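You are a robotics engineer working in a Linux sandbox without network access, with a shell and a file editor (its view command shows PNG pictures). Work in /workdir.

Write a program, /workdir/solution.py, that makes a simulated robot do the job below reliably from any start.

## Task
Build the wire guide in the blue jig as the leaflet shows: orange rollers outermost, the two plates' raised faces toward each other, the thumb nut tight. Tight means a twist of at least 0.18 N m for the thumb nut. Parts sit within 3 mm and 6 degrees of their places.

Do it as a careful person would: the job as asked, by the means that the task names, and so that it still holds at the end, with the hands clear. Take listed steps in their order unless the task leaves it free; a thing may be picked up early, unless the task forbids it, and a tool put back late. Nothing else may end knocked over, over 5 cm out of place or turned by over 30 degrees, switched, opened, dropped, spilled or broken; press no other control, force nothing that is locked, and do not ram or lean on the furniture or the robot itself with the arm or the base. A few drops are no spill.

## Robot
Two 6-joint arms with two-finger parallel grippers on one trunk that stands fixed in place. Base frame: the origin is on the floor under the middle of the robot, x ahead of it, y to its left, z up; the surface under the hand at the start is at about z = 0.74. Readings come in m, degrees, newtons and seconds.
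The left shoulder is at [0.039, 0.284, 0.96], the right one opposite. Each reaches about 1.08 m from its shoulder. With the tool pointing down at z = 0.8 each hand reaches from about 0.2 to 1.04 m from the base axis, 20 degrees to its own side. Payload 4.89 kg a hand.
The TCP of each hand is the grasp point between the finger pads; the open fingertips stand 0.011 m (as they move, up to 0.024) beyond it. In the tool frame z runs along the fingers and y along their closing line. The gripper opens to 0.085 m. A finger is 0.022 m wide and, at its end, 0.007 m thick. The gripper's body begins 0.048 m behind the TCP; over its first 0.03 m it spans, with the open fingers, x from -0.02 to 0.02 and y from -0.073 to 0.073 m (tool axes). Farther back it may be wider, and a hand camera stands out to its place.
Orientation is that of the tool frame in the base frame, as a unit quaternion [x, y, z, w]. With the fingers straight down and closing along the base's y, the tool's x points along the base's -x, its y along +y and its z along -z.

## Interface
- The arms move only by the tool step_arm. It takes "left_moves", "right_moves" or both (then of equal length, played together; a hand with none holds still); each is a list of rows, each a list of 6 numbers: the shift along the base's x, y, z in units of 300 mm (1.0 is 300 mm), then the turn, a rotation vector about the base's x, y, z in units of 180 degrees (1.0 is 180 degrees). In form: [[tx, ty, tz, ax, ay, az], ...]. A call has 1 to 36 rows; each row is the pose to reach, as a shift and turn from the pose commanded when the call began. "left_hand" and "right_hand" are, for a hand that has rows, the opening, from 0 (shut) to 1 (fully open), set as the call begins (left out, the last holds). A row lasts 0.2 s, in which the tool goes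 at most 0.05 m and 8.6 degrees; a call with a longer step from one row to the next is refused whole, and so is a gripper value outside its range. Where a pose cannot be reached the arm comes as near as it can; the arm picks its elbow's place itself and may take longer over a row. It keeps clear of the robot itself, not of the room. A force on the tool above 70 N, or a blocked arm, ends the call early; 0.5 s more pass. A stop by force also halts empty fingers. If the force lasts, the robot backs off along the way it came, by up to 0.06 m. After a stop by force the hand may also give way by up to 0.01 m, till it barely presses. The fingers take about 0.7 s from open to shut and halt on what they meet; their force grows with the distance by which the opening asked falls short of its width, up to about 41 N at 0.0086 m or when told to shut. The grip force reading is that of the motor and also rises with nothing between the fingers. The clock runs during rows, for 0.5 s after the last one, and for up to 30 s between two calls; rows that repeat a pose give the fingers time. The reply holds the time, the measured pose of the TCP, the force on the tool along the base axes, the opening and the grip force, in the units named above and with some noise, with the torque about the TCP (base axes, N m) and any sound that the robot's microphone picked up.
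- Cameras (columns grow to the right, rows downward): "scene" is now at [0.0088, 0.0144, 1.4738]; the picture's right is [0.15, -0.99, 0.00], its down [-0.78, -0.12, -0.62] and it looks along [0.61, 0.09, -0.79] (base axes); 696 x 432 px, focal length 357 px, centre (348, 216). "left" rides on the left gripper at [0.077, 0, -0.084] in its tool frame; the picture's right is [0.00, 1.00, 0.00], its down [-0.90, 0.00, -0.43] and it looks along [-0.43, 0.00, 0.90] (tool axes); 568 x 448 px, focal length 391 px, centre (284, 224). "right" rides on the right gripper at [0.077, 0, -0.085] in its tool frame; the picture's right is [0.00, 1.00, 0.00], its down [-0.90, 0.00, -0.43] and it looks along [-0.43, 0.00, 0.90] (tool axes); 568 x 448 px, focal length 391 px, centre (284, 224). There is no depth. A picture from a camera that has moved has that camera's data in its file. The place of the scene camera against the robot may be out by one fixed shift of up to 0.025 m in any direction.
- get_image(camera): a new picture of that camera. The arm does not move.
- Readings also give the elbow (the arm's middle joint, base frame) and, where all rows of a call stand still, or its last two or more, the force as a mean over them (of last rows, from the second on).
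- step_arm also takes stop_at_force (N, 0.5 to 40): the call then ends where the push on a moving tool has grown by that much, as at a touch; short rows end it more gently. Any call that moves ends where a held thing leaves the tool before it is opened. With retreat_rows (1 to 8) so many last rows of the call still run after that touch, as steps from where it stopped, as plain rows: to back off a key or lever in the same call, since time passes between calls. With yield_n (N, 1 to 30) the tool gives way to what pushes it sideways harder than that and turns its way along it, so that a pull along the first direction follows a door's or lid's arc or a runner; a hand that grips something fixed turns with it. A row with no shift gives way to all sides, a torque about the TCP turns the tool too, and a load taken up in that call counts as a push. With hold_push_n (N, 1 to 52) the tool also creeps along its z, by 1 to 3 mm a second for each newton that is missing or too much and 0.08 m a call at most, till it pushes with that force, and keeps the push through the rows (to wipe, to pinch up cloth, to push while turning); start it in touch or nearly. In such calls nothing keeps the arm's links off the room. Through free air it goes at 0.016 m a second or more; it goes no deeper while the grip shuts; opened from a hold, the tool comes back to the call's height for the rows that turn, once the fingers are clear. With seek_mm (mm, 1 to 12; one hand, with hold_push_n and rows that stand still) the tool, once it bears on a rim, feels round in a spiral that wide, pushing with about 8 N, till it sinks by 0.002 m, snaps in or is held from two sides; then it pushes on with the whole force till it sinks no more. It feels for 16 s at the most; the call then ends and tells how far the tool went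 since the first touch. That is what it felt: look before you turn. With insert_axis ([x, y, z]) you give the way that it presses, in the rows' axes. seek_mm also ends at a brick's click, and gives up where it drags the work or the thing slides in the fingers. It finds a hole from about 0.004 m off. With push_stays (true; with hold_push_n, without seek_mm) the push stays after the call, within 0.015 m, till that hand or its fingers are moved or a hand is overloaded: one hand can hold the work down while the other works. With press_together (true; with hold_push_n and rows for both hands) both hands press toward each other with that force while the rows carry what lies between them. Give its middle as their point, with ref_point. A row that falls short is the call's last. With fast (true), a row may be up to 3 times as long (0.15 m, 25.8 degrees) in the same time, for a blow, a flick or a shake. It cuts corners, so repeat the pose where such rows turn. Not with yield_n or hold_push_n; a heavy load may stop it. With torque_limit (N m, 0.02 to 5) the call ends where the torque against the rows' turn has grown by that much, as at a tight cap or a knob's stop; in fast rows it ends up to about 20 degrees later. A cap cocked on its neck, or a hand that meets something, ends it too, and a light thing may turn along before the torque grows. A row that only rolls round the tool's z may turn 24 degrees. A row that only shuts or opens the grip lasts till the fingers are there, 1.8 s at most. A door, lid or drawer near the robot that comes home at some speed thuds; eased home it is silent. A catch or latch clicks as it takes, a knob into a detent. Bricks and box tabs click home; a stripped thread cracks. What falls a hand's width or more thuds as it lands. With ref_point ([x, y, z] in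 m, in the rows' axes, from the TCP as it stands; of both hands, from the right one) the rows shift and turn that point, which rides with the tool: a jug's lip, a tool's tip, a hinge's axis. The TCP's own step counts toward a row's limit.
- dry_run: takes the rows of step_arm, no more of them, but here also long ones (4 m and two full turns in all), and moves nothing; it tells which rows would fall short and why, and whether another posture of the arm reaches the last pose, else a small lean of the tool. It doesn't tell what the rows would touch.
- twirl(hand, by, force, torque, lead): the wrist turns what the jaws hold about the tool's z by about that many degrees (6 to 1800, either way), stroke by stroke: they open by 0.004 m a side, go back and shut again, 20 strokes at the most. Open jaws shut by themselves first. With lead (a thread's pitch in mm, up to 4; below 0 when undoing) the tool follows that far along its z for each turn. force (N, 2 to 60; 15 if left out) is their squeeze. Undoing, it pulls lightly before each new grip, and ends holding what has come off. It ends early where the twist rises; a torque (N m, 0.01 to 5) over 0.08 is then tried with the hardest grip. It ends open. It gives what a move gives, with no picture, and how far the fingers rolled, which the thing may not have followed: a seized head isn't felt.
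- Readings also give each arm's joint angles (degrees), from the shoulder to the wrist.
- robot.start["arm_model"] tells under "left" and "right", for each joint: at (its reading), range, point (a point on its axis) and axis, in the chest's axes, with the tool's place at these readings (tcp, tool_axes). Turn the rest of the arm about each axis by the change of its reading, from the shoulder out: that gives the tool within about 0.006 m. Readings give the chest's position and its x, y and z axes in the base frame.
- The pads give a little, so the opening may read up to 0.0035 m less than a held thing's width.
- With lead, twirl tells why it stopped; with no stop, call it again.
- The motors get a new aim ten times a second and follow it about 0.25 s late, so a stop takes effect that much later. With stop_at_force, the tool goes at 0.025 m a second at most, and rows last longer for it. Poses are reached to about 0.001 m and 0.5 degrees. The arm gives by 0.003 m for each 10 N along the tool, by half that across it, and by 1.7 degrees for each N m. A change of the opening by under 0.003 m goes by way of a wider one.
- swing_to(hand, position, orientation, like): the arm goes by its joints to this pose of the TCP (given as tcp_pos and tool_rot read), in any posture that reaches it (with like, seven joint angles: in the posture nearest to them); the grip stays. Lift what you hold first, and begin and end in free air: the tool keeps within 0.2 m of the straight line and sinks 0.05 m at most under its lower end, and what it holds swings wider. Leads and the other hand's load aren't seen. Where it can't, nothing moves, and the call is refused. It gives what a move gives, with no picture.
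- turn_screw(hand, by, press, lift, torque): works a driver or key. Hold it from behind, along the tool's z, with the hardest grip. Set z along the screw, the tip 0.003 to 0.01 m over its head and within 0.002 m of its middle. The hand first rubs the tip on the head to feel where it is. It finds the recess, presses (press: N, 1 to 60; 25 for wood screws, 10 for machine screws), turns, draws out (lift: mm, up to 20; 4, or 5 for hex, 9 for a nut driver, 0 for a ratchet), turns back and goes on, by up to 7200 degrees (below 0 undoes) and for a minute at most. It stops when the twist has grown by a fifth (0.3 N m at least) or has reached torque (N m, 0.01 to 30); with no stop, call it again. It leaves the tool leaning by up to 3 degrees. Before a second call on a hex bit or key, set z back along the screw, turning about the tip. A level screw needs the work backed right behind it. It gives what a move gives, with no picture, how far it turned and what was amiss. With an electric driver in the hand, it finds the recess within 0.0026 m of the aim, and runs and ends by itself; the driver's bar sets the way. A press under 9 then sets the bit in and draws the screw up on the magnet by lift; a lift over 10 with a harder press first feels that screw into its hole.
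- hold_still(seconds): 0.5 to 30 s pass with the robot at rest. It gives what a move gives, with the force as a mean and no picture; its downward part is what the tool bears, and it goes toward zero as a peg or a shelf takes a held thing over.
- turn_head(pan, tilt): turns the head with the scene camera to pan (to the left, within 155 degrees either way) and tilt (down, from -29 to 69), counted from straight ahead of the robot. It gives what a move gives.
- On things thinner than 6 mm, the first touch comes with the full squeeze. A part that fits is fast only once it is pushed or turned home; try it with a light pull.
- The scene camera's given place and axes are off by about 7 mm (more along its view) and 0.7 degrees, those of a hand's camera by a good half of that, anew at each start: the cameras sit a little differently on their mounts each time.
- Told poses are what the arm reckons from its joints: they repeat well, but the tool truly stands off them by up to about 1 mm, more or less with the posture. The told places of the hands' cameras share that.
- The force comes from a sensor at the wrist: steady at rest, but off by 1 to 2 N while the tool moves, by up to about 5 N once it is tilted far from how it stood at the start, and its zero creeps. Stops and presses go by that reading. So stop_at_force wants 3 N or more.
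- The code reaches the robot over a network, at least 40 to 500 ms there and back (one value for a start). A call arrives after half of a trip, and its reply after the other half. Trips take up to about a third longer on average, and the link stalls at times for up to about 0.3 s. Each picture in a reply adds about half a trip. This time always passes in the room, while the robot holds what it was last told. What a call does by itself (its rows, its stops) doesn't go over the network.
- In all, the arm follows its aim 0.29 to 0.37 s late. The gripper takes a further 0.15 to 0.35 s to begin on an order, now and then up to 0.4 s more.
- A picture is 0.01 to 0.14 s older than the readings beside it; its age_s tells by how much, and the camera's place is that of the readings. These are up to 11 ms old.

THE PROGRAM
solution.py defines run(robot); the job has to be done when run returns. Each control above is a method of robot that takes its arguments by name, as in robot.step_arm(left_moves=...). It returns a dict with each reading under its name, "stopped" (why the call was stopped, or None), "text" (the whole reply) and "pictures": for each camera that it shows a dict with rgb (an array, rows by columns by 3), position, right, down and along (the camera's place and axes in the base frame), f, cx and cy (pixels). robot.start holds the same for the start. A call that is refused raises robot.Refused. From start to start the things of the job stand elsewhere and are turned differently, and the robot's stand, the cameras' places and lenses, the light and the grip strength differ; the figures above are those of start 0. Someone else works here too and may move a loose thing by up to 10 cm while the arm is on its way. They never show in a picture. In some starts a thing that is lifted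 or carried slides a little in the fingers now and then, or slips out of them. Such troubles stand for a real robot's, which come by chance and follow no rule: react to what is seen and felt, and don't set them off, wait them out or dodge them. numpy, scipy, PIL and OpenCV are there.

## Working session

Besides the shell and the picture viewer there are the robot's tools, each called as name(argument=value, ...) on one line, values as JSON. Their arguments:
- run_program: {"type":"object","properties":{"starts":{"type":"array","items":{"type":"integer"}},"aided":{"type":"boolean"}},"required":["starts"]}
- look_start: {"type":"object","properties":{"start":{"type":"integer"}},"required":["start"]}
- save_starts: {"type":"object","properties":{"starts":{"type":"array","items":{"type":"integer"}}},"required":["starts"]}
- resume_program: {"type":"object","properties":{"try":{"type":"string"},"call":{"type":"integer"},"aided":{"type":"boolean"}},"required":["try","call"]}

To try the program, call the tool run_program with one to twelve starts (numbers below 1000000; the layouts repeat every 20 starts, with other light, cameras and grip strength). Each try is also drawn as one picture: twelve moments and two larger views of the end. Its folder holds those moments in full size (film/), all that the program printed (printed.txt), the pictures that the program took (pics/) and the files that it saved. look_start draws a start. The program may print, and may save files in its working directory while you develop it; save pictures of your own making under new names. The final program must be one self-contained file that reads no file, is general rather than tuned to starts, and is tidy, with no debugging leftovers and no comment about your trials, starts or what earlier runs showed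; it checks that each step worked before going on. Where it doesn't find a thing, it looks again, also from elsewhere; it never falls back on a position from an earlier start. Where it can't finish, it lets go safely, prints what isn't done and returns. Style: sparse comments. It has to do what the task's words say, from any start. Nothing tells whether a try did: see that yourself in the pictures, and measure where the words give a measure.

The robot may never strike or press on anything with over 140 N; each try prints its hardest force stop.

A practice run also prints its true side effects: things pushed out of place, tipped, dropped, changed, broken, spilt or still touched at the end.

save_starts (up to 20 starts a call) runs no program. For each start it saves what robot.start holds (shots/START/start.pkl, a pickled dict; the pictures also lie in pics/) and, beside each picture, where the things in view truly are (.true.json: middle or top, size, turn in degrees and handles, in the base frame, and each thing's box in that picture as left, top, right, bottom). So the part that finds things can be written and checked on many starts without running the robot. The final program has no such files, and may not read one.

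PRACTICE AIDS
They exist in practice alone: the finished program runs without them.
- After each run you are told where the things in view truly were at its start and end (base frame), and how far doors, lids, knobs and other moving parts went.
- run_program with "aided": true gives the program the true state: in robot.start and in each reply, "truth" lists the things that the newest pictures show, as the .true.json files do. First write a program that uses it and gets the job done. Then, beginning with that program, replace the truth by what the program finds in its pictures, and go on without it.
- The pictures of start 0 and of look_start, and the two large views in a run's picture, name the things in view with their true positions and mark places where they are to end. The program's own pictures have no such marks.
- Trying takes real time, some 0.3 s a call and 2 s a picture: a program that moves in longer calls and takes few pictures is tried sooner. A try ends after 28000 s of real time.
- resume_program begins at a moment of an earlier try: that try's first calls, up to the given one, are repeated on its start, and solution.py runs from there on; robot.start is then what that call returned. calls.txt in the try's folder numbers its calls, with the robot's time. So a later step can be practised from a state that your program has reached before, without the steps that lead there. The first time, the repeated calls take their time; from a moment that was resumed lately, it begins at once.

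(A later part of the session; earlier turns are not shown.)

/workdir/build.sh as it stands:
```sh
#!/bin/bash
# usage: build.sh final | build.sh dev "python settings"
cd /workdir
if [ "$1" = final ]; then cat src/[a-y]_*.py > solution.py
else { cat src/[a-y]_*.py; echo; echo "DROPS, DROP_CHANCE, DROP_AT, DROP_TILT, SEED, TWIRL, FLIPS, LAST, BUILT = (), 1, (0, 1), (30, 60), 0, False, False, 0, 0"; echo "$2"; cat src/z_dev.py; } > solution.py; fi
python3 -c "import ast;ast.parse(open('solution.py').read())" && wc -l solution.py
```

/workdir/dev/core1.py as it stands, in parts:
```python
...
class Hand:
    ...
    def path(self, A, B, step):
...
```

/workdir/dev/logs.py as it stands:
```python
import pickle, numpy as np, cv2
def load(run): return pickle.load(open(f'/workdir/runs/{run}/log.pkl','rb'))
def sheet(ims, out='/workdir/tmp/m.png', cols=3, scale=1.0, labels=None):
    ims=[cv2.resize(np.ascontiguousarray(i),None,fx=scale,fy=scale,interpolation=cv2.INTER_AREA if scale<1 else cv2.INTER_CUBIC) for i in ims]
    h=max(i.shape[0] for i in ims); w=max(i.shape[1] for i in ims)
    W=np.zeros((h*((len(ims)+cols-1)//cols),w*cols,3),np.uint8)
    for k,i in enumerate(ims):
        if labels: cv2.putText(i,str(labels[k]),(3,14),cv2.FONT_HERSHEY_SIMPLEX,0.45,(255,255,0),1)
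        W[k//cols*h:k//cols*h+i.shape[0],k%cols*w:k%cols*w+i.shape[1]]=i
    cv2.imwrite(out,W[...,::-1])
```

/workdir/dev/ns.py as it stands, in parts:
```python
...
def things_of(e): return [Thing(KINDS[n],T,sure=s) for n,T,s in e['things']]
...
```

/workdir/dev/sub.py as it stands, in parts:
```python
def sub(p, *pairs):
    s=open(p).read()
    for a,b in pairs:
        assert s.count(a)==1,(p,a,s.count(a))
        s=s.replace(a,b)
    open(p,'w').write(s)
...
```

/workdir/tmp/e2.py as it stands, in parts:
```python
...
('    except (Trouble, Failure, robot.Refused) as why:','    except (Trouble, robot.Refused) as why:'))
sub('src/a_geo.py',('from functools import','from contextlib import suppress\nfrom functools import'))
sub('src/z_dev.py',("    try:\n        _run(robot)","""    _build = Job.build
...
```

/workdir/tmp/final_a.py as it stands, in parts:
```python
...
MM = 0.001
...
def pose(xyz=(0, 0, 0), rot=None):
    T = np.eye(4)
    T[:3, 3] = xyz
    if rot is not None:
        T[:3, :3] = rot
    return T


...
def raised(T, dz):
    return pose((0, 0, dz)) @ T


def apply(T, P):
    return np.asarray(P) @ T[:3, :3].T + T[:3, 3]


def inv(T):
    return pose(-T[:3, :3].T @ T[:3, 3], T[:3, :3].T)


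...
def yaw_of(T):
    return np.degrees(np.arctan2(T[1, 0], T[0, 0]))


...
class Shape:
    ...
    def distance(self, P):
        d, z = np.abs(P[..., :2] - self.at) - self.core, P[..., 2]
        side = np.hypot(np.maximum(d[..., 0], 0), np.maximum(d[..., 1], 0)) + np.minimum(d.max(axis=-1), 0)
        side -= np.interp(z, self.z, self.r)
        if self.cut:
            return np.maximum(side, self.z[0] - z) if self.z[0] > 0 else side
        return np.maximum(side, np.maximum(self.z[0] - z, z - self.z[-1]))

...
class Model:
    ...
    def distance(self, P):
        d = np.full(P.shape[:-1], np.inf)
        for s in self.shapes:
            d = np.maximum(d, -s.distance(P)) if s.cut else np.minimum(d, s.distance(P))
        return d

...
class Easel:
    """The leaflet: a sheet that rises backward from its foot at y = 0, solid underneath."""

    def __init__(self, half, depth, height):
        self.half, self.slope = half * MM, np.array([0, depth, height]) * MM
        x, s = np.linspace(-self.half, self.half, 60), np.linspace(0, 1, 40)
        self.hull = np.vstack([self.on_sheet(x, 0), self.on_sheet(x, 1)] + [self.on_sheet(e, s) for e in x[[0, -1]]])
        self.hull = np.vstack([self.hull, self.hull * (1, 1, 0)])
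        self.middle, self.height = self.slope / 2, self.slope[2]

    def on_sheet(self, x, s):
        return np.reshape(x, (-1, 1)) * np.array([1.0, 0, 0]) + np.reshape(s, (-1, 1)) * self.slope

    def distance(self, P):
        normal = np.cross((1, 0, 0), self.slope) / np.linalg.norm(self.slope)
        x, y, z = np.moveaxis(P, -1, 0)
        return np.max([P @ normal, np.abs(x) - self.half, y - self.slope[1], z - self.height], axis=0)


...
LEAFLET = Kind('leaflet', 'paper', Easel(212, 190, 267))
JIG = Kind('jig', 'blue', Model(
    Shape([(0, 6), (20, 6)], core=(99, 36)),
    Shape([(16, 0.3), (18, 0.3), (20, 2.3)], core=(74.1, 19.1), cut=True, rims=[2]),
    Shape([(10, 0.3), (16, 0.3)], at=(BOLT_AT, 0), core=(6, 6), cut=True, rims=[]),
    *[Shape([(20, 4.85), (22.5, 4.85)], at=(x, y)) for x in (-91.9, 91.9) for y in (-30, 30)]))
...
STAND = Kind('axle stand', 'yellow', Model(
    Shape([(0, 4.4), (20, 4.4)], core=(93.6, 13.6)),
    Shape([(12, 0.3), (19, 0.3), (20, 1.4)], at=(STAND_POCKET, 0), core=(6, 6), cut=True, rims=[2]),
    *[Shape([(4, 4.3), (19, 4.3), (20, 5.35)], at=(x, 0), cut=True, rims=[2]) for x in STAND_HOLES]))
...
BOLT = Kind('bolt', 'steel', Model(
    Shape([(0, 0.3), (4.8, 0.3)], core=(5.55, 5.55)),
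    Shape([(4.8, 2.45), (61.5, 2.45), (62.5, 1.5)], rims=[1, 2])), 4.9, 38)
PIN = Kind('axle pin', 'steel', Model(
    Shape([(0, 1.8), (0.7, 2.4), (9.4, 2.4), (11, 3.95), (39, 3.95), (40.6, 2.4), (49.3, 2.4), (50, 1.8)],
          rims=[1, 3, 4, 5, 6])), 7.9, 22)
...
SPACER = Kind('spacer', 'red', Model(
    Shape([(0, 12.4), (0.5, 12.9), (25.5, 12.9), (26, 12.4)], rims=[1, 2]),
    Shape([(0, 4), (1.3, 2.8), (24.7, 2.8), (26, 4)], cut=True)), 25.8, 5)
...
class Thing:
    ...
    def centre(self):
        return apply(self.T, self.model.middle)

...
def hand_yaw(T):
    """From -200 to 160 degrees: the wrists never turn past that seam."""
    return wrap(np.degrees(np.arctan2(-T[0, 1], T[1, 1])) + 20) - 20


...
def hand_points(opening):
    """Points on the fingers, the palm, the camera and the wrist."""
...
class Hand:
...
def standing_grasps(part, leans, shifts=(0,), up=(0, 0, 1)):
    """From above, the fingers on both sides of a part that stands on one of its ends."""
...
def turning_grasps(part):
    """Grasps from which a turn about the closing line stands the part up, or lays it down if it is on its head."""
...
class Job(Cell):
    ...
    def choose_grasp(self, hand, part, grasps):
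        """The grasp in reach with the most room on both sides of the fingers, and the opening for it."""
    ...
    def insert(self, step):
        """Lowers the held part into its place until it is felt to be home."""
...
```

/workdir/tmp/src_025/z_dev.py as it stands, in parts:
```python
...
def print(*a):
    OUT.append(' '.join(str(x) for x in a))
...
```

View /workdir/tmp/a.png

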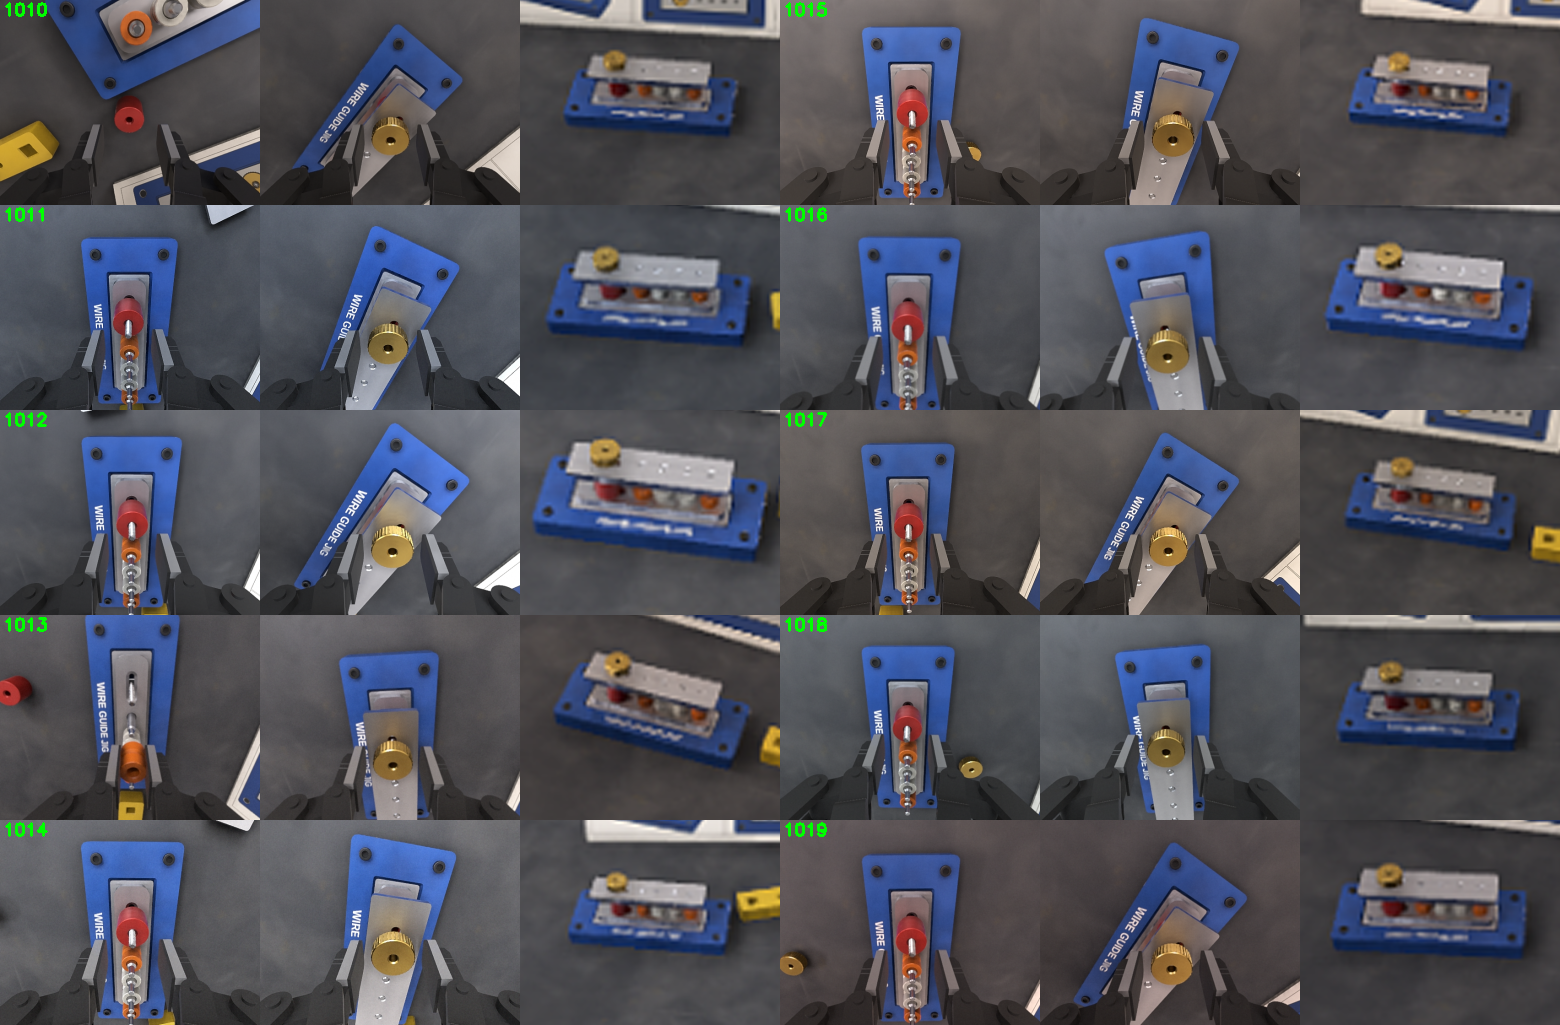

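View /workdir/tmp/b.png

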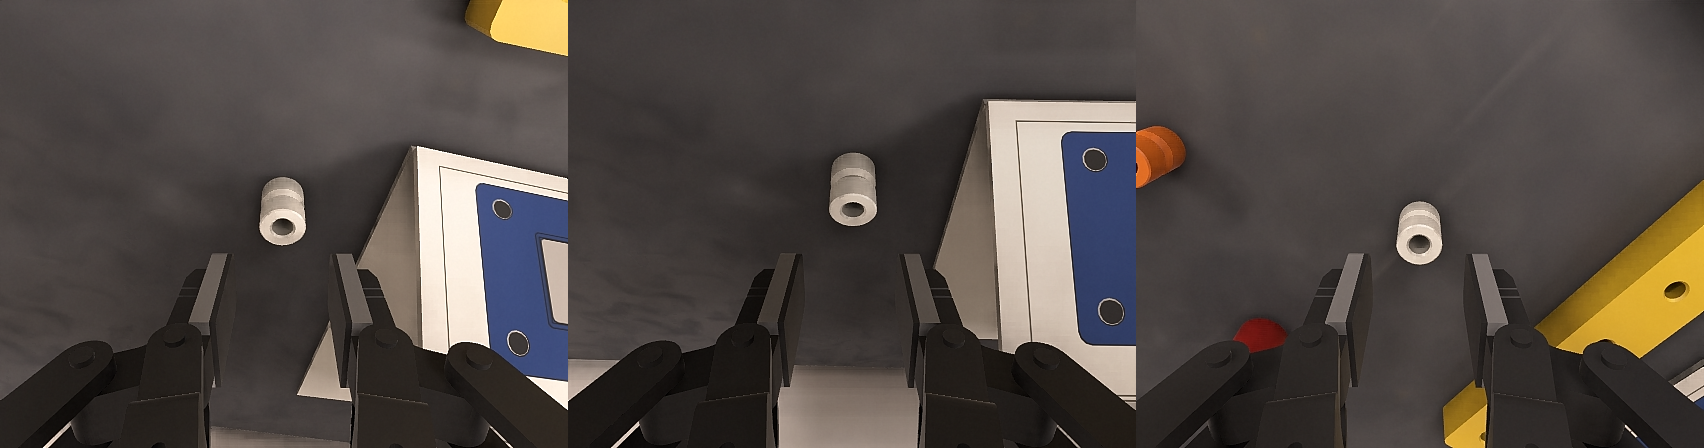

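```bash
cd /workdir && cat runs/025_start1003/pics/308_left.json; echo; timeout 500 python3 - <<'P'
import sys; sys.path.insert(0,'dev')
from ns import *
import glob,os,json,pickle
errs=[]
for d in sorted(glob.glob('runs/019_*')+glob.glob('runs/022_*')):
    L=pickle.load(open(d+'/log.pkl','rb'))
    lf=[t for t in things_of(L[12]) if t.kind is LEAFLET]
    tr=[u for e in L[:40] for u in e['truth'] if u['name']=='leaflet']
    if lf and tr:
        u=tr[0]; print(d,(apply(inv(lf[0].T),np.array(u['centre']))-lf[0].model.middle).round(4)*1000,round(yaw_of(lf[0].T)-u['yaw'],1),u.get('size'))
        if d.endswith('start3'): mine=lf[0]; mount=L[12]['mount']; true=u
j=json.load(open('runs/025_start1003/pics/308_left.json'))
s=json.load(open('runs/025_start1003/pics/000_left.json'))
C=pose(j['position'],np.c_[j['right'],j['down'],j['along']])
tool=C@inv(pose((0.077,0,-0.084),np.c_[(0,1,0),(-0.9,0,-0.43),(-0.43,0,0.9)]))
print(tool.round(3),hand_yaw(tool))
for dz in (0,0.01,0.02,0.03,0.04,0.045):
    P=apply(raised(tool,-dz),hand_points(0.032)); d=mine.model.distance(apply(inv(mine.T),P)); print(dz,round(d.min()*1000,1),hand_points(0.032)[d.argmin()].round(3),P[:,2].min().round(3))
P
```

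```text
{"position": [0.7151, -0.1557, 0.8767], "right": [-0.2582, 0.966, 0.0085], "down": [0.766, 0.1993, 0.6112], "along": [0.5887, 0.1644, -0.7914], "f": 391.1, "cx": 284.0, "cy": 224.0, "age_s": 0.052}
runs/019_start1 [-2.8 -0.8 -0.5] -0.3 [0.42, 0.193, 0.265]
runs/019_start12 [ 2.8 -2.2 -0.5] -0.1 [0.42, 0.193, 0.265]
runs/019_start14 [ 2.  -2.2 -0.5] -0.3 [0.42, 0.193, 0.265]
runs/019_start17 [ 3.7 -2.5 -0.5] 0.0 [0.42, 0.193, 0.265]
runs/019_start2 [-0.9 -1.3 -0.5] -0.3 [0.42, 0.193, 0.265]
runs/019_start3 [ 1.4 -3.  -0.5] -0.0 [0.42, 0.193, 0.265]
runs/019_start4 [-0.4 -2.9 -0.5] 0.6 [0.42, 0.193, 0.265]
runs/019_start6 [ 0.6 -2.7 -0.5] 0.2 [0.42, 0.193, 0.265]
runs/019_start7 [ 2.7 -1.9 -0.5] -0.7 [0.42, 0.193, 0.265]
runs/019_start9 [-0.5 -2.6 -0.5] -0.2 [0.42, 0.193, 0.265]
runs/022_start0 [ 1.8 -4.1 -0.5] -0.1 [0.42, 0.193, 0.265]
runs/022_start10 [-0.5  1.4 -0.5] 0.1 [0.42, 0.193, 0.265]
runs/022_start11 [ 0.  -3.7 -0.5] 0.1 [0.42, 0.193, 0.265]
runs/022_start13 [-0.7 -3.2 -0.5] -0.3 [0.42, 0.193, 0.265]
runs/022_start15 [ 0.5 -2.7 -0.5] 0.2 [0.42, 0.193, 0.265]
runs/022_start16 [ 3.3 -1.4 -0.5] -0.3 [0.42, 0.193, 0.265]
runs/022_start18 [-2.5 -0.7 -0.5] 0.4 [0.42, 0.193, 0.265]
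runs/022_start19 [ 3.  -2.8 -0.5] 0.5 [0.42, 0.193, 0.265]
runs/022_start5 [ 1.8 -3.5 -0.5] -0.4 [0.42, 0.193, 0.265]
runs/022_start8 [ 1.  -3.8 -0.5] -0.3 [0.42, 0.193, 0.265]
[[-0.943 -0.258  0.2    0.805]
 [-0.25   0.966  0.062 -0.131]
 [-0.21   0.008 -0.975  0.811]
 [ 0.     0.     0.     1.   ]] 14.964636826515175
0 15.2 [-0.007  0.029  0.012] 0.786
0.01 15.2 [-0.007  0.029  0.012] 0.776
0.02 10.7 [-0.019  0.036 -0.014] 0.766
0.03 7.2 [-0.019  0.036 -0.014] 0.756
0.04 6.0 [-0.014  0.04  -0.018] 0.746
0.045 3.9 [-0.014  0.044 -0.018] 0.741
```

```bash
cd /workdir && timeout 500 python3 - <<'P'
import sys; sys.path.insert(0,'dev')
from ns import *
import pickle
L=pickle.load(open('runs/022_start15/log.pkl','rb'))
e=L[93]; T=things_of(e); sp=[t for t in T if t.kind is SPACER][0]; others=[t for t in T if t is not sp]
print(e['tool'].round(3), e['opening'])
for g in turning_grasps(sp):
    if abs(hand_yaw(g.T)-hand_yaw(e['tool']))<5:
        print('grasp',g.T[:3,3].round(4),g.cost)
        for dz in (0,0.005,0.01,0.015):
            H=hand_points(0.034); P=apply(raised(g.T,dz),H)
            best=min(((t.model.distance(apply(inv(t.T),P)).min(),t.kind.name,H[t.model.distance(apply(inv(t.T),P)).argmin()].round(3).tolist()) for t in others))
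            print('  ',dz,best, P[:,2].min().round(4))
        break
P
```

```text
[[ 0.051  0.998 -0.03   0.641]
 [ 0.883 -0.059 -0.466  0.214]
 [-0.467 -0.003 -0.884  0.813]
 [ 0.     0.     0.     1.   ]] 0.0345
grasp [0.641  0.214  0.7679] 0.0
   0 (np.float64(-0.0025856799799978906), 'jig', [0.007, 0.03, 0.009]) 0.7425
   0.005 (np.float64(-0.0009043502337120306), 'jig', [0.007, 0.03, 0.012]) 0.7475
   0.01 (np.float64(0.002829121362024973), 'jig', [0.011, 0.024, 0.011]) 0.7525
   0.015 (np.float64(0.0029193574637192184), 'jig', [0.011, 0.024, 0.017]) 0.7575
```

```bash
cd /workdir && cat > tmp/t5.py <<'P'
import sys; sys.path.insert(0,'/workdir/dev')
from ns import *
import pickle,glob,types
base=Easel.distance
class H:
    def __init__(s,sign): s.sign=sign; s.base=np.array([0.06,0.42*sign]); s.part=None
    near_enough=Hand.near_enough; points=Hand.points
for d in sorted(glob.glob('/workdir/runs/019_*')+glob.glob('/workdir/runs/022_*'),key=lambda d:int(d.split('start')[1])):
    L=pickle.load(open(d+'/log.pkl','rb')); T=things_of(L[11])
    j=Job.__new__(Job); j.bad_grasps=[]; j.built=[]; j.reaches=lambda h,T:True
    j.leaflet,j.jig,j.stand=[[t for t in T if t.kind is k][0] for k in (LEAFLET,JIG,STAND)]
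    j.loose=[t for t in T if t.kind not in (LEAFLET,JIG,STAND)]
    for p in j.loose:
        if base(j.leaflet.model,apply(inv(j.leaflet.T),p.centre))>0.1: continue
        out=[]
        for m in (0,0.005,0.008):
            Easel.distance=lambda s,P:base(s,P)-m
            leans=(0,10,18,26) if p.kind in (PIN,BOLT) else [0]
            for name,h,g in (('direct',H(1),standing_grasps(p,leans)),('left',H(1),standing_grasps(p,(0,12,24,-15),(0,-5,5))),('right',H(-1),standing_grasps(p,(0,12,24,-15),(0,-5,5)))):
                c=j.choose_grasp(h,p,g)
                if c: break
            if c:
                gap=base(j.leaflet.model,apply(inv(j.leaflet.T)@c[0].T,hand_points(round(c[1],3)))).min()
                out.append(f'{name} yaw {hand_yaw(c[0].T):4.0f} lean {np.degrees(np.arcsin(-c[0].T[2,0])):3.0f} gap {gap*1000:3.0f}')
            else: out.append('NONE')
        if len(set(out))>1 or 'NONE' in out: print(d.split('start')[1],p.kind.name,p.centre.round(2),' | '.join(out),flush=True)
P
timeout 570 python3 tmp/t5.py
```

```text
0 thumb nut [ 0.83 -0.18  0.75] left yaw  -60 lean  24 gap   5 | left yaw  -24 lean  24 gap  14 | left yaw  -24 lean  24 gap  14
2 orange roller [ 0.86 -0.15  0.75] left yaw  -21 lean  24 gap   6 | left yaw  -15 lean  24 gap  10 | left yaw   -9 lean  24 gap  15
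3 white roller [ 0.81 -0.13  0.75] left yaw   15 lean  12 gap   4 | left yaw   27 lean  24 gap  11 | left yaw   33 lean  24 gap  14
5 white roller [ 0.83 -0.11  0.75] left yaw    6 lean  12 gap   7 | left yaw   12 lean  24 gap  11 | left yaw   24 lean  24 gap  15
7 thumb nut [ 0.84 -0.02  0.75] direct yaw   60 lean   0 gap   5 | direct yaw   66 lean   0 gap   8 | direct yaw   66 lean   0 gap   9
8 white roller [0.85 0.05 0.75] direct yaw  -48 lean   0 gap   7 | direct yaw  -78 lean   0 gap  17 | direct yaw  -78 lean   0 gap  17
12 thumb nut [ 0.81 -0.23  0.75] left yaw  -15 lean  24 gap   3 | left yaw   -9 lean  24 gap   9 | left yaw   -9 lean  24 gap   9
```

```bash
cd /workdir && cmp solution.py tmp/final_a.py && diff -r src tmp/src_025 && python3 - <<'P'
import sys; sys.path.insert(0,'dev')
from sub import *
sub('src/a_geo.py',
('''    """The leaflet: a sheet that rises backward from its foot at y = 0, solid underneath."""
''','''    """The leaflet: a sheet that rises backward from its foot at y = 0, solid underneath."""

    # It is only seen from afar, so the hands give it a wider berth.
    BERTH = 5 * MM
'''),
("y - self.slope[1], z - self.height], axis=0)\n","y - self.slope[1], z - self.height], axis=0) - self.BERTH\n"))
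P
./build.sh final && diff tmp/final_a.py solution.py; awk 'length>120' solution.py; grep -n "LEAFLET\|leaflet" solution.py
```

```text
1425 solution.py
152a153,155
>     # It is only seen from afar, so the hands give it a wider berth.
>     BERTH = 5 * MM
> 
166c169
<         return np.max([P @ normal, np.abs(x) - self.half, y - self.slope[1], z - self.height], axis=0)
---
>         return np.max([P @ normal, np.abs(x) - self.half, y - self.slope[1], z - self.height], axis=0) - self.BERTH
151:    """The leaflet: a sheet that rises backward from its foot at y = 0, solid underneath."""
191:LEAFLET = Kind('leaflet', 'paper', Easel(212, 190, 267))
385:            if thing.kind is LEAFLET:
550:def find_leaflet(views):
557:    sheet = LEAFLET.model
569:    return Thing(LEAFLET, poses[0]) if scores[0] > 0.5 else None
888:        self.table = self.leaflet = self.jig = self.stand = None
892:        return [t for t in (self.leaflet, self.jig, self.stand, *self.built, *self.loose) if t and t not in but]
895:        return [t for t in self.things(self.leaflet, *but) if t.model.distance(apply(inv(t.T), place)) < radius]
973:        """Finds the leaflet and the jig, and sets the left camera right by the jig."""
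974:        self.leaflet = find_leaflet(views)
983:        self.leaflet = find_leaflet(views)
```

run_program(starts=[2000,2002,2003,2005,2007,2008,2009,2012,2017,2018])

```text
start 2000: the program ran to its end; ended at 737 s after 347 calls; force stops 0; side effects: none; picture: runs/027_start2000/film.png
truly, at the start (base frame, m): square head bolt middle [0.741, -0.061, 0.783], turned -82.0 degrees; rail plate middle [0.48, 0.071, 0.746], turned -39.0 degrees; rail plate middle [0.68, 0.378, 0.746], turned -86.0 degrees; axle pin middle [0.746, -0.101, 0.769], turned -82.0 degrees; orange roller middle [0.631, -0.194, 0.752], turned 94.0 degrees; white roller middle [0.611, 0.244, 0.752], turned 40.0 degrees; axle pin middle [0.758, -0.18, 0.769], turned -82.0 degrees; white roller middle [0.762, 0.13, 0.752], turned -55.0 degrees; axle pin middle [0.764, -0.22, 0.769], turned -82.0 degrees; orange roller middle [0.795, 0.058, 0.752], turned 30.0 degrees; spacer middle [0.552, -0.173, 0.753], turned -125.0 degrees; thumb nut middle [0.831, -0.184, 0.748], turned -77.0 degrees; axle stand middle [0.752, -0.141, 0.75], turned -82.0 degrees; leaflet middle [0.94, 0.086, 0.873], turned -94.0 degrees
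truly, at the end (base frame, m): rail plate middle [0.66, 0.13, 0.762], turned -90.0 degrees; rail plate middle [0.66, 0.13, 0.8], turned -90.0 degrees; axle pin middle [0.66, 0.075, 0.781], turned -125.0 degrees; axle pin middle [0.66, 0.096, 0.781], turned -126.0 degrees; axle pin middle [0.66, 0.118, 0.781], turned -126.0 degrees; axle pin middle [0.66, 0.138, 0.781], turned -135.0 degrees; spacer middle [0.66, 0.17, 0.781], turned -84.0 degrees; thumb nut middle [0.66, 0.17, 0.814], turned 174.0 degrees
Looking again: the spacer slipped out.
The wire guide is built and the thumb nut is tight.

start 2002: the program ran to its end; ended at 1974 s after 913 calls; force stops 0; side effects: none; picture: runs/027_start2002/film.png
truly, at the start (base frame, m): square head bolt middle [0.774, -0.029, 0.783], turned -96.0 degrees; rail plate middle [0.555, 0.306, 0.746], turned 98.0 degrees; rail plate middle [0.774, 0.44, 0.746], turned -109.0 degrees; axle pin middle [0.77, -0.068, 0.769], turned -96.0 degrees; orange roller middle [0.857, -0.145, 0.752], turned 67.0 degrees; axle pin middle [0.767, -0.108, 0.769], turned -96.0 degrees; white roller middle [0.604, 0.182, 0.752], turned -161.0 degrees; axle pin middle [0.763, -0.148, 0.769], turned -96.0 degrees; white roller middle [0.515, -0.024, 0.752], turned -36.0 degrees; axle pin middle [0.759, -0.188, 0.769], turned -96.0 degrees; orange roller middle [0.648, 0.052, 0.752], turned -99.0 degrees; spacer middle [0.697, 0.019, 0.753], turned 85.0 degrees; thumb nut middle [0.665, -0.105, 0.748], turned -67.0 degrees; leaflet middle [0.965, 0.112, 0.873], turned -97.0 degrees; axle stand middle [0.767, -0.108, 0.75], turned -96.0 degrees
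truly, at the end (base frame, m): rail plate middle [0.71, 0.18, 0.762], turned -90.0 degrees; rail plate middle [0.71, 0.18, 0.8], turned -90.0 degrees; axle pin middle [0.71, 0.146, 0.781], turned -143.0 degrees; axle pin middle [0.71, 0.168, 0.781], turned -144.0 degrees; axle pin middle [0.71, 0.188, 0.781], turned -144.0 degrees; spacer middle [0.71, 0.22, 0.781], turned 38.0 degrees; thumb nut middle [0.71, 0.22, 0.814], turned 159.0 degrees
Looking again: the white roller slipped out.
Looking again: the thumb nut slipped out.
Looking again: the fingers missed the thumb nut.
The wire guide is built and the thumb nut is tight.

start 2003: the program ran to its end; ended at 664 s after 287 calls; force stops 0; side effects: none; picture: runs/027_start2003/film.png
truly, at the start (base frame, m): square head bolt middle [0.696, 0.086, 0.783], turned -85.0 degrees; rail plate middle [0.455, 0.172, 0.746], turned 169.0 degrees; rail plate middle [0.536, 0.449, 0.746], turned -83.0 degrees; axle pin middle [0.699, 0.046, 0.769], turned -85.0 degrees; orange roller middle [0.501, -0.057, 0.752], turned -175.0 degrees; axle pin middle [0.702, 0.006, 0.769], turned -85.0 degrees; white roller middle [0.809, -0.13, 0.752], turned 68.0 degrees; axle pin middle [0.706, -0.034, 0.769], turned -85.0 degrees; white roller middle [0.482, -0.007, 0.752], turned 41.0 degrees; axle pin middle [0.709, -0.074, 0.769], turned -85.0 degrees; orange roller middle [0.585, 0.052, 0.752], turned 5.0 degrees; spacer middle [0.586, -0.116, 0.753], turned 110.0 degrees; thumb nut middle [0.693, 0.156, 0.748], turned -17.0 degrees; axle stand middle [0.702, 0.006, 0.75], turned -85.0 degrees; leaflet middle [0.859, 0.127, 0.873], turned -88.0 degrees
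truly, at the end (base frame, m): rail plate middle [0.61, 0.23, 0.762], turned -90.0 degrees; rail plate middle [0.61, 0.23, 0.8], turned -90.0 degrees; axle pin middle [0.61, 0.196, 0.781], turned -132.0 degrees; axle pin middle [0.61, 0.218, 0.781], turned -132.0 degrees; axle pin middle [0.61, 0.238, 0.781], turned -132.0 degrees; spacer middle [0.61, 0.271, 0.781], turned 64.0 degrees; thumb nut middle [0.61, 0.271, 0.814], turned -128.0 degrees
The wire guide is built and the thumb nut is tight.

start 2005: the program ran to its end; ended at 589 s after 287 calls; force stops 0; side effects: none; picture: runs/027_start2005/film.png
truly, at the start (base frame, m): square head bolt middle [0.637, -0.115, 0.783], turned -101.0 degrees; rail plate middle [0.451, 0.286, 0.746], turned -84.0 degrees; rail plate middle [0.687, 0.281, 0.746], turned -110.0 degrees; axle pin middle [0.63, -0.155, 0.769], turned -101.0 degrees; orange roller middle [0.686, -0.096, 0.752], turned -38.0 degrees; axle pin middle [0.622, -0.194, 0.769], turned -101.0 degrees; white roller middle [0.528, 0.195, 0.752], turned -6.0 degrees; axle pin middle [0.615, -0.233, 0.769], turned -101.0 degrees; white roller middle [0.833, -0.113, 0.752], turned -106.0 degrees; axle pin middle [0.608, -0.273, 0.769], turned -101.0 degrees; orange roller middle [0.381, -0.109, 0.752], turned 52.0 degrees; spacer middle [0.538, -0.132, 0.753], turned 165.0 degrees; thumb nut middle [0.73, 0.168, 0.748], turned 177.0 degrees; axle stand middle [0.622, -0.194, 0.75], turned -101.0 degrees; leaflet middle [0.892, 0.155, 0.873], turned -94.0 degrees
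truly, at the end (base frame, m): rail plate middle [0.61, 0.08, 0.762], turned -90.0 degrees; rail plate middle [0.61, 0.081, 0.8], turned -90.0 degrees; axle pin middle [0.61, 0.046, 0.781], turned -143.0 degrees; axle pin middle [0.61, 0.068, 0.781], turned -143.0 degrees; axle pin middle [0.61, 0.088, 0.781], turned -144.0 degrees; spacer middle [0.61, 0.12, 0.781], turned 120.0 degrees; thumb nut middle [0.61, 0.12, 0.814], turned 63.0 degrees
The wire guide is built and the thumb nut is tight.

start 2007: the program ran to its end; ended at 828 s after 351 calls; force stops 0; side effects: none; picture: runs/027_start2007/film.png
truly, at the start (base frame, m): square head bolt middle [0.68, 0.065, 0.783], turned -90.0 degrees; rail plate middle [0.457, 0.232, 0.746], turned 49.0 degrees; rail plate middle [0.692, 0.465, 0.746], turned -90.0 degrees; axle pin middle [0.68, 0.025, 0.769], turned -90.0 degrees; orange roller middle [0.561, -0.078, 0.752], turned 43.0 degrees; axle pin middle [0.68, -0.015, 0.769], turned -90.0 degrees; white roller middle [0.477, 0.054, 0.752], turned 130.0 degrees; axle pin middle [0.68, -0.055, 0.769], turned -90.0 degrees; white roller middle [0.626, -0.058, 0.752], turned 131.0 degrees; axle pin middle [0.68, -0.095, 0.769], turned -90.0 degrees; orange roller middle [0.73, -0.082, 0.752], turned 84.0 degrees; spacer middle [0.574, 0.06, 0.753], turned -13.0 degrees; thumb nut middle [0.839, -0.027, 0.748], turned 164.0 degrees; axle stand middle [0.68, -0.015, 0.75], turned -90.0 degrees; leaflet middle [0.853, 0.233, 0.873], turned -82.0 degrees
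truly, at the end (base frame, m): rail plate middle [0.61, 0.23, 0.762], turned -90.0 degrees; rail plate middle [0.61, 0.23, 0.8], turned -90.0 degrees; axle pin middle [0.61, 0.175, 0.781], turned -132.0 degrees; axle pin middle [0.61, 0.196, 0.781], turned -131.0 degrees; axle pin middle [0.61, 0.218, 0.781], turned -132.0 degrees; axle pin middle [0.61, 0.238, 0.781], turned -131.0 degrees; spacer middle [0.61, 0.27, 0.781], turned -55.0 degrees; thumb nut middle [0.61, 0.27, 0.814], turned -59.0 degrees
The wire guide is built and the thumb nut is tight.

start 2008: the program ran to its end; ended at 788 s after 397 calls; force stops 0; side effects: none; picture: runs/027_start2008/film.png
truly, at the start (base frame, m): square head bolt middle [0.776, 0.081, 0.783], turned -90.0 degrees; rail plate middle [0.558, 0.231, 0.746], turned 159.0 degrees; rail plate middle [0.667, 0.459, 0.746], turned -75.0 degrees; orange roller middle [0.727, 0.076, 0.752], turned -74.0 degrees; white roller middle [0.764, -0.162, 0.752], turned -144.0 degrees; axle pin middle [0.776, -0.039, 0.769], turned -90.0 degrees; white roller middle [0.85, 0.048, 0.752], turned 172.0 degrees; axle pin middle [0.776, -0.079, 0.769], turned -90.0 degrees; orange roller middle [0.718, 0.009, 0.752], turned 108.0 degrees; spacer middle [0.863, -0.065, 0.753], turned 164.0 degrees; thumb nut middle [0.797, 0.265, 0.748], turned -163.0 degrees; axle stand middle [0.776, 0.001, 0.75], turned -90.0 degrees; leaflet middle [0.956, 0.308, 0.873], turned -92.0 degrees
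truly, at the end (base frame, m): rail plate middle [0.71, 0.23, 0.762], turned -90.0 degrees; rail plate middle [0.71, 0.23, 0.8], turned -90.0 degrees; axle pin middle [0.71, 0.196, 0.781], turned -138.0 degrees; axle pin middle [0.71, 0.218, 0.781], turned -137.0 degrees; axle pin middle [0.71, 0.238, 0.781], turned -138.0 degrees; spacer middle [0.71, 0.271, 0.781], turned 126.0 degrees; thumb nut middle [0.71, 0.27, 0.814], turned 90.0 degrees
Looking again: the pin 2 is not seen in its place.
Looking again: something has been put beside the orange roller.
The wire guide is built and the thumb nut is tight.

start 2009: the program ran to its end; ended at 724 s after 348 calls; force stops 0; side effects: none; picture: runs/027_start2009/film.png
truly, at the start (base frame, m): square head bolt middle [0.838, 0.035, 0.783], turned -89.0 degrees; rail plate middle [0.549, 0.31, 0.746], turned -70.0 degrees; rail plate middle [0.672, 0.438, 0.746], turned -129.0 degrees; axle pin middle [0.838, -0.005, 0.769], turned -89.0 degrees; orange roller middle [0.883, -0.014, 0.752], turned 171.0 degrees; axle pin middle [0.839, -0.045, 0.769], turned -89.0 degrees; white roller middle [0.846, 0.22, 0.752], turned 51.0 degrees; axle pin middle [0.839, -0.085, 0.769], turned -89.0 degrees; white roller middle [0.685, 0.285, 0.752], turned 128.0 degrees; axle pin middle [0.839, -0.125, 0.769], turned -89.0 degrees; orange roller middle [0.667, 0.141, 0.752], turned -84.0 degrees; spacer middle [0.848, 0.275, 0.753], turned -99.0 degrees; thumb nut middle [0.685, 0.098, 0.748], turned 169.0 degrees; leaflet middle [0.996, 0.284, 0.873], turned -86.0 degrees
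truly, at the end (base frame, m): rail plate middle [0.76, 0.23, 0.762], turned -90.0 degrees; rail plate middle [0.76, 0.23, 0.8], turned -90.0 degrees; axle pin middle [0.76, 0.218, 0.781], turned -132.0 degrees; axle pin middle [0.76, 0.238, 0.781], turned -131.0 degrees; spacer middle [0.76, 0.271, 0.781], turned -178.0 degrees; thumb nut middle [0.76, 0.27, 0.814], turned 56.0 degrees
Looking again: the orange roller slipped out.
Looking again: the spacer slipped out.
The wire guide is built and the thumb nut is tight.

start 2012: the program ran to its end; ended at 580 s after 287 calls; force stops 0; side effects: none; picture: runs/027_start2012/film.png
truly, at the start (base frame, m): square head bolt middle [0.645, -0.008, 0.783], turned -91.0 degrees; rail plate middle [0.468, 0.316, 0.746], turned -78.0 degrees; rail plate middle [0.574, 0.33, 0.746], turned -80.0 degrees; axle pin middle [0.644, -0.048, 0.769], turned -91.0 degrees; orange roller middle [0.729, 0.177, 0.752], turned -68.0 degrees; axle pin middle [0.644, -0.088, 0.769], turned -91.0 degrees; white roller middle [0.478, 0.03, 0.752], turned 108.0 degrees; axle pin middle [0.643, -0.128, 0.769], turned -91.0 degrees; white roller middle [0.716, 0.041, 0.752], turned 140.0 degrees; axle pin middle [0.643, -0.168, 0.769], turned -91.0 degrees; orange roller middle [0.372, -0.06, 0.752], turned -57.0 degrees; spacer middle [0.434, 0.002, 0.753], turned -153.0 degrees; thumb nut middle [0.808, -0.234, 0.748], turned -136.0 degrees; axle stand middle [0.644, -0.088, 0.75], turned -91.0 degrees; leaflet middle [0.862, 0.046, 0.873], turned -92.0 degrees
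truly, at the end (base frame, m): rail plate middle [0.61, 0.13, 0.762], turned -90.0 degrees; rail plate middle [0.61, 0.13, 0.8], turned -90.0 degrees; axle pin middle [0.61, 0.138, 0.781], turned -138.0 degrees; spacer middle [0.61, 0.171, 0.781], turned 163.0 degrees; thumb nut middle [0.61, 0.171, 0.814], turned 97.0 degrees
The wire guide is built and the thumb nut is tight.

start 2017: the program ran to its end; ended at 425 s after 274 calls; force stops 0; side effects: none; picture: runs/027_start2017/film.png
truly, at the start (base frame, m): square head bolt middle [0.731, -0.071, 0.783], turned -91.0 degrees; rail plate middle [0.84, 0.357, 0.746], turned -91.0 degrees; rail plate middle [0.706, 0.35, 0.746], turned -119.0 degrees; axle pin middle [0.73, -0.111, 0.769], turned -91.0 degrees; orange roller middle [0.828, -0.188, 0.752], turned 10.0 degrees; axle pin middle [0.729, -0.151, 0.769], turned -91.0 degrees; white roller middle [0.88, -0.214, 0.752], turned -94.0 degrees; axle pin middle [0.729, -0.191, 0.769], turned -91.0 degrees; white roller middle [0.877, 0.021, 0.752], turned 180.0 degrees; axle pin middle [0.728, -0.23, 0.769], turned -91.0 degrees; orange roller middle [0.784, -0.176, 0.752], turned -131.0 degrees; spacer middle [0.606, 0.156, 0.753], turned 133.0 degrees; thumb nut middle [0.653, -0.043, 0.748], turned 60.0 degrees; axle stand middle [0.729, -0.151, 0.75], turned -91.0 degrees
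truly, at the end (base frame, m): square head bolt middle [0.76, 0.121, 0.781], turned -89.0 degrees; rail plate middle [0.84, 0.357, 0.746], turned -91.0 degrees; rail plate middle [0.706, 0.35, 0.746], turned -119.0 degrees; orange roller middle [0.828, -0.188, 0.752], turned 10.0 degrees; axle pin middle [0.729, -0.151, 0.769], turned -91.0 degrees; white roller middle [0.88, -0.214, 0.752], turned -94.0 degrees; axle pin middle [0.729, -0.191, 0.769], turned -91.0 degrees; white roller middle [0.877, 0.021, 0.752], turned 180.0 degrees; axle pin middle [0.728, -0.23, 0.769], turned -91.0 degrees; orange roller middle [0.784, -0.176, 0.752], turned -131.0 degrees; spacer middle [0.606, 0.156, 0.753], turned 133.0 degrees; thumb nut middle [0.653, -0.043, 0.748], turned 60.0 degrees
Looking again: one rail plate is missing.
Looking again: one rail plate is missing.
Looking again: one rail plate is missing.
Looking again: one rail plate is missing.
Looking again: one rail plate is missing.
Stopped: one rail plate is missing. Not done: lower plate, pin 4, pin 3, pin 2, pin 1, roller 4, roller 3, roller 2, roller 1, spacer, upper plate, thumb nut, tightening.

start 2018: the program ran to its end; ended at 678 s after 313 calls; force stops 0; side effects: none; picture: runs/027_start2018/film.png
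truly, at the start (base frame, m): square head bolt middle [0.736, -0.021, 0.783], turned -106.0 degrees; rail plate middle [0.576, 0.324, 0.746], turned -161.0 degrees; rail plate middle [0.75, 0.422, 0.746], turned -57.0 degrees; axle pin middle [0.725, -0.059, 0.769], turned -106.0 degrees; orange roller middle [0.664, 0.166, 0.752], turned -126.0 degrees; axle pin middle [0.714, -0.098, 0.769], turned -106.0 degrees; white roller middle [0.807, -0.126, 0.752], turned -81.0 degrees; axle pin middle [0.703, -0.136, 0.769], turned -106.0 degrees; white roller middle [0.816, -0.065, 0.752], turned -95.0 degrees; axle pin middle [0.692, -0.175, 0.769], turned -106.0 degrees; orange roller middle [0.702, 0.044, 0.752], turned -147.0 degrees; spacer middle [0.899, -0.238, 0.753], turned 106.0 degrees; thumb nut middle [0.839, 0.14, 0.748], turned 13.0 degrees; axle stand middle [0.714, -0.098, 0.75], turned -106.0 degrees
truly, at the end (base frame, m): rail plate middle [0.76, 0.18, 0.762], turned -90.0 degrees; rail plate middle [0.76, 0.18, 0.8], turned -90.0 degrees; axle pin middle [0.76, 0.146, 0.781], turned -150.0 degrees; axle pin middle [0.76, 0.168, 0.781], turned -150.0 degrees; axle pin middle [0.76, 0.188, 0.781], turned -150.0 degrees; spacer middle [0.76, 0.221, 0.781], turned 54.0 degrees; thumb nut middle [0.76, 0.22, 0.814], turned -94.0 degrees
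The wire guide is built and the thumb nut is tight.
```

```bash
cd /workdir && python3 - <<'P'
import glob,json,cv2,numpy as np
d='runs/027_start2017'
fs=sorted(glob.glob(d+'/pics/*_left.png'),key=lambda f:int(f.split('/')[-1].split('_')[0]))
for i,f in enumerate(fs[:45]):
    j=json.load(open(f[:-4]+'.json')); print(i,f.split('/')[-1],np.round(j['position'],3),end=' | ')
ims=[cv2.resize(cv2.imread(fs[i]),(426,336),interpolation=cv2.INTER_AREA) for i in (1,2,6,16,17,18,19,20,21,22,23,24)]
for im,i in zip(ims,(1,2,6,16,17,18,19,20,21,22,23,24)): cv2.putText(im,str(i),(3,18),0,0.6,(0,255,0),2)
cv2.imwrite('tmp/m.png',np.vstack([np.hstack(ims[k:k+4]) for k in (0,4,8)]))
P
```

```text
0 000_left.png [0.503 0.139 1.138] | 1 006_left.png [0.509 0.379 1.119] | 2 008_left.png [0.272 0.379 1.134] | 3 010_left.png [0.273 0.099 1.134] | 4 013_left.png [ 0.273 -0.181  1.135] | 5 015_left.png [ 0.51 -0.18  1.12] | 6 018_left.png [0.509 0.099 1.12 ] | 7 021_left.png [0.727 0.006 0.936] | 8 025_left.png [0.725 0.074 0.951] | 9 028_left.png [0.668 0.162 0.911] | 10 032_left.png [0.755 0.156 0.937] | 11 036_left.png [ 0.599 -0.15   0.937] | 12 039_left.png [ 0.655 -0.07   0.955] | 13 048_left.png [0.682 0.12  0.925] | 14 052_left.png [0.683 0.12  0.901] | 15 057_left.png [0.685 0.124 0.936] | 16 061_left.png [0.747 0.196 0.955] | 17 064_left.png [0.684 0.133 0.955] | 18 068_left.png [0.747 0.196 0.955] | 19 070_left.png [0.509 0.379 1.12 ] | 20 073_left.png [0.273 0.379 1.134] | 21 075_left.png [0.273 0.098 1.135] | 22 078_left.png [ 0.273 -0.181  1.134] | 23 080_left.png [ 0.509 -0.181  1.12 ] | 24 082_left.png [0.509 0.099 1.12 ] | 25 086_left.png [ 0.6   -0.15   0.937] | 26 090_left.png [0.748 0.156 0.937] | 27 093_left.png [0.684 0.093 0.937] | 28 097_left.png [0.746 0.195 0.955] |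 29 100_left.png [0.684 0.133 0.956] | 30 102_left.png [0.51  0.379 1.12 ] | 31 105_left.png [0.273 0.378 1.134] | 32 107_left.png [0.274 0.099 1.135] | 33 109_left.png [ 0.272 -0.181  1.134] | 34 112_left.png [ 0.51  -0.181  1.12 ] | 35 114_left.png [0.509 0.099 1.119] | 36 116_left.png [0.701 0.616 1.135] | 37 119_left.png [0.515 0.658 1.127] | 38 121_left.png [0.273 0.638 1.134] | 39 123_left.png [0.45  0.325 1.136] | 40 126_left.png [ 0.259 -0.148  1.128] | 41 128_left.png [ 0.478 -0.149  1.102] | 42 130_left.png [ 0.62  -0.006  1.119] | 43 132_left.png [0.78  0.275 1.134] | 44 136_left.png [0.687 0.023 1.135] | 
```

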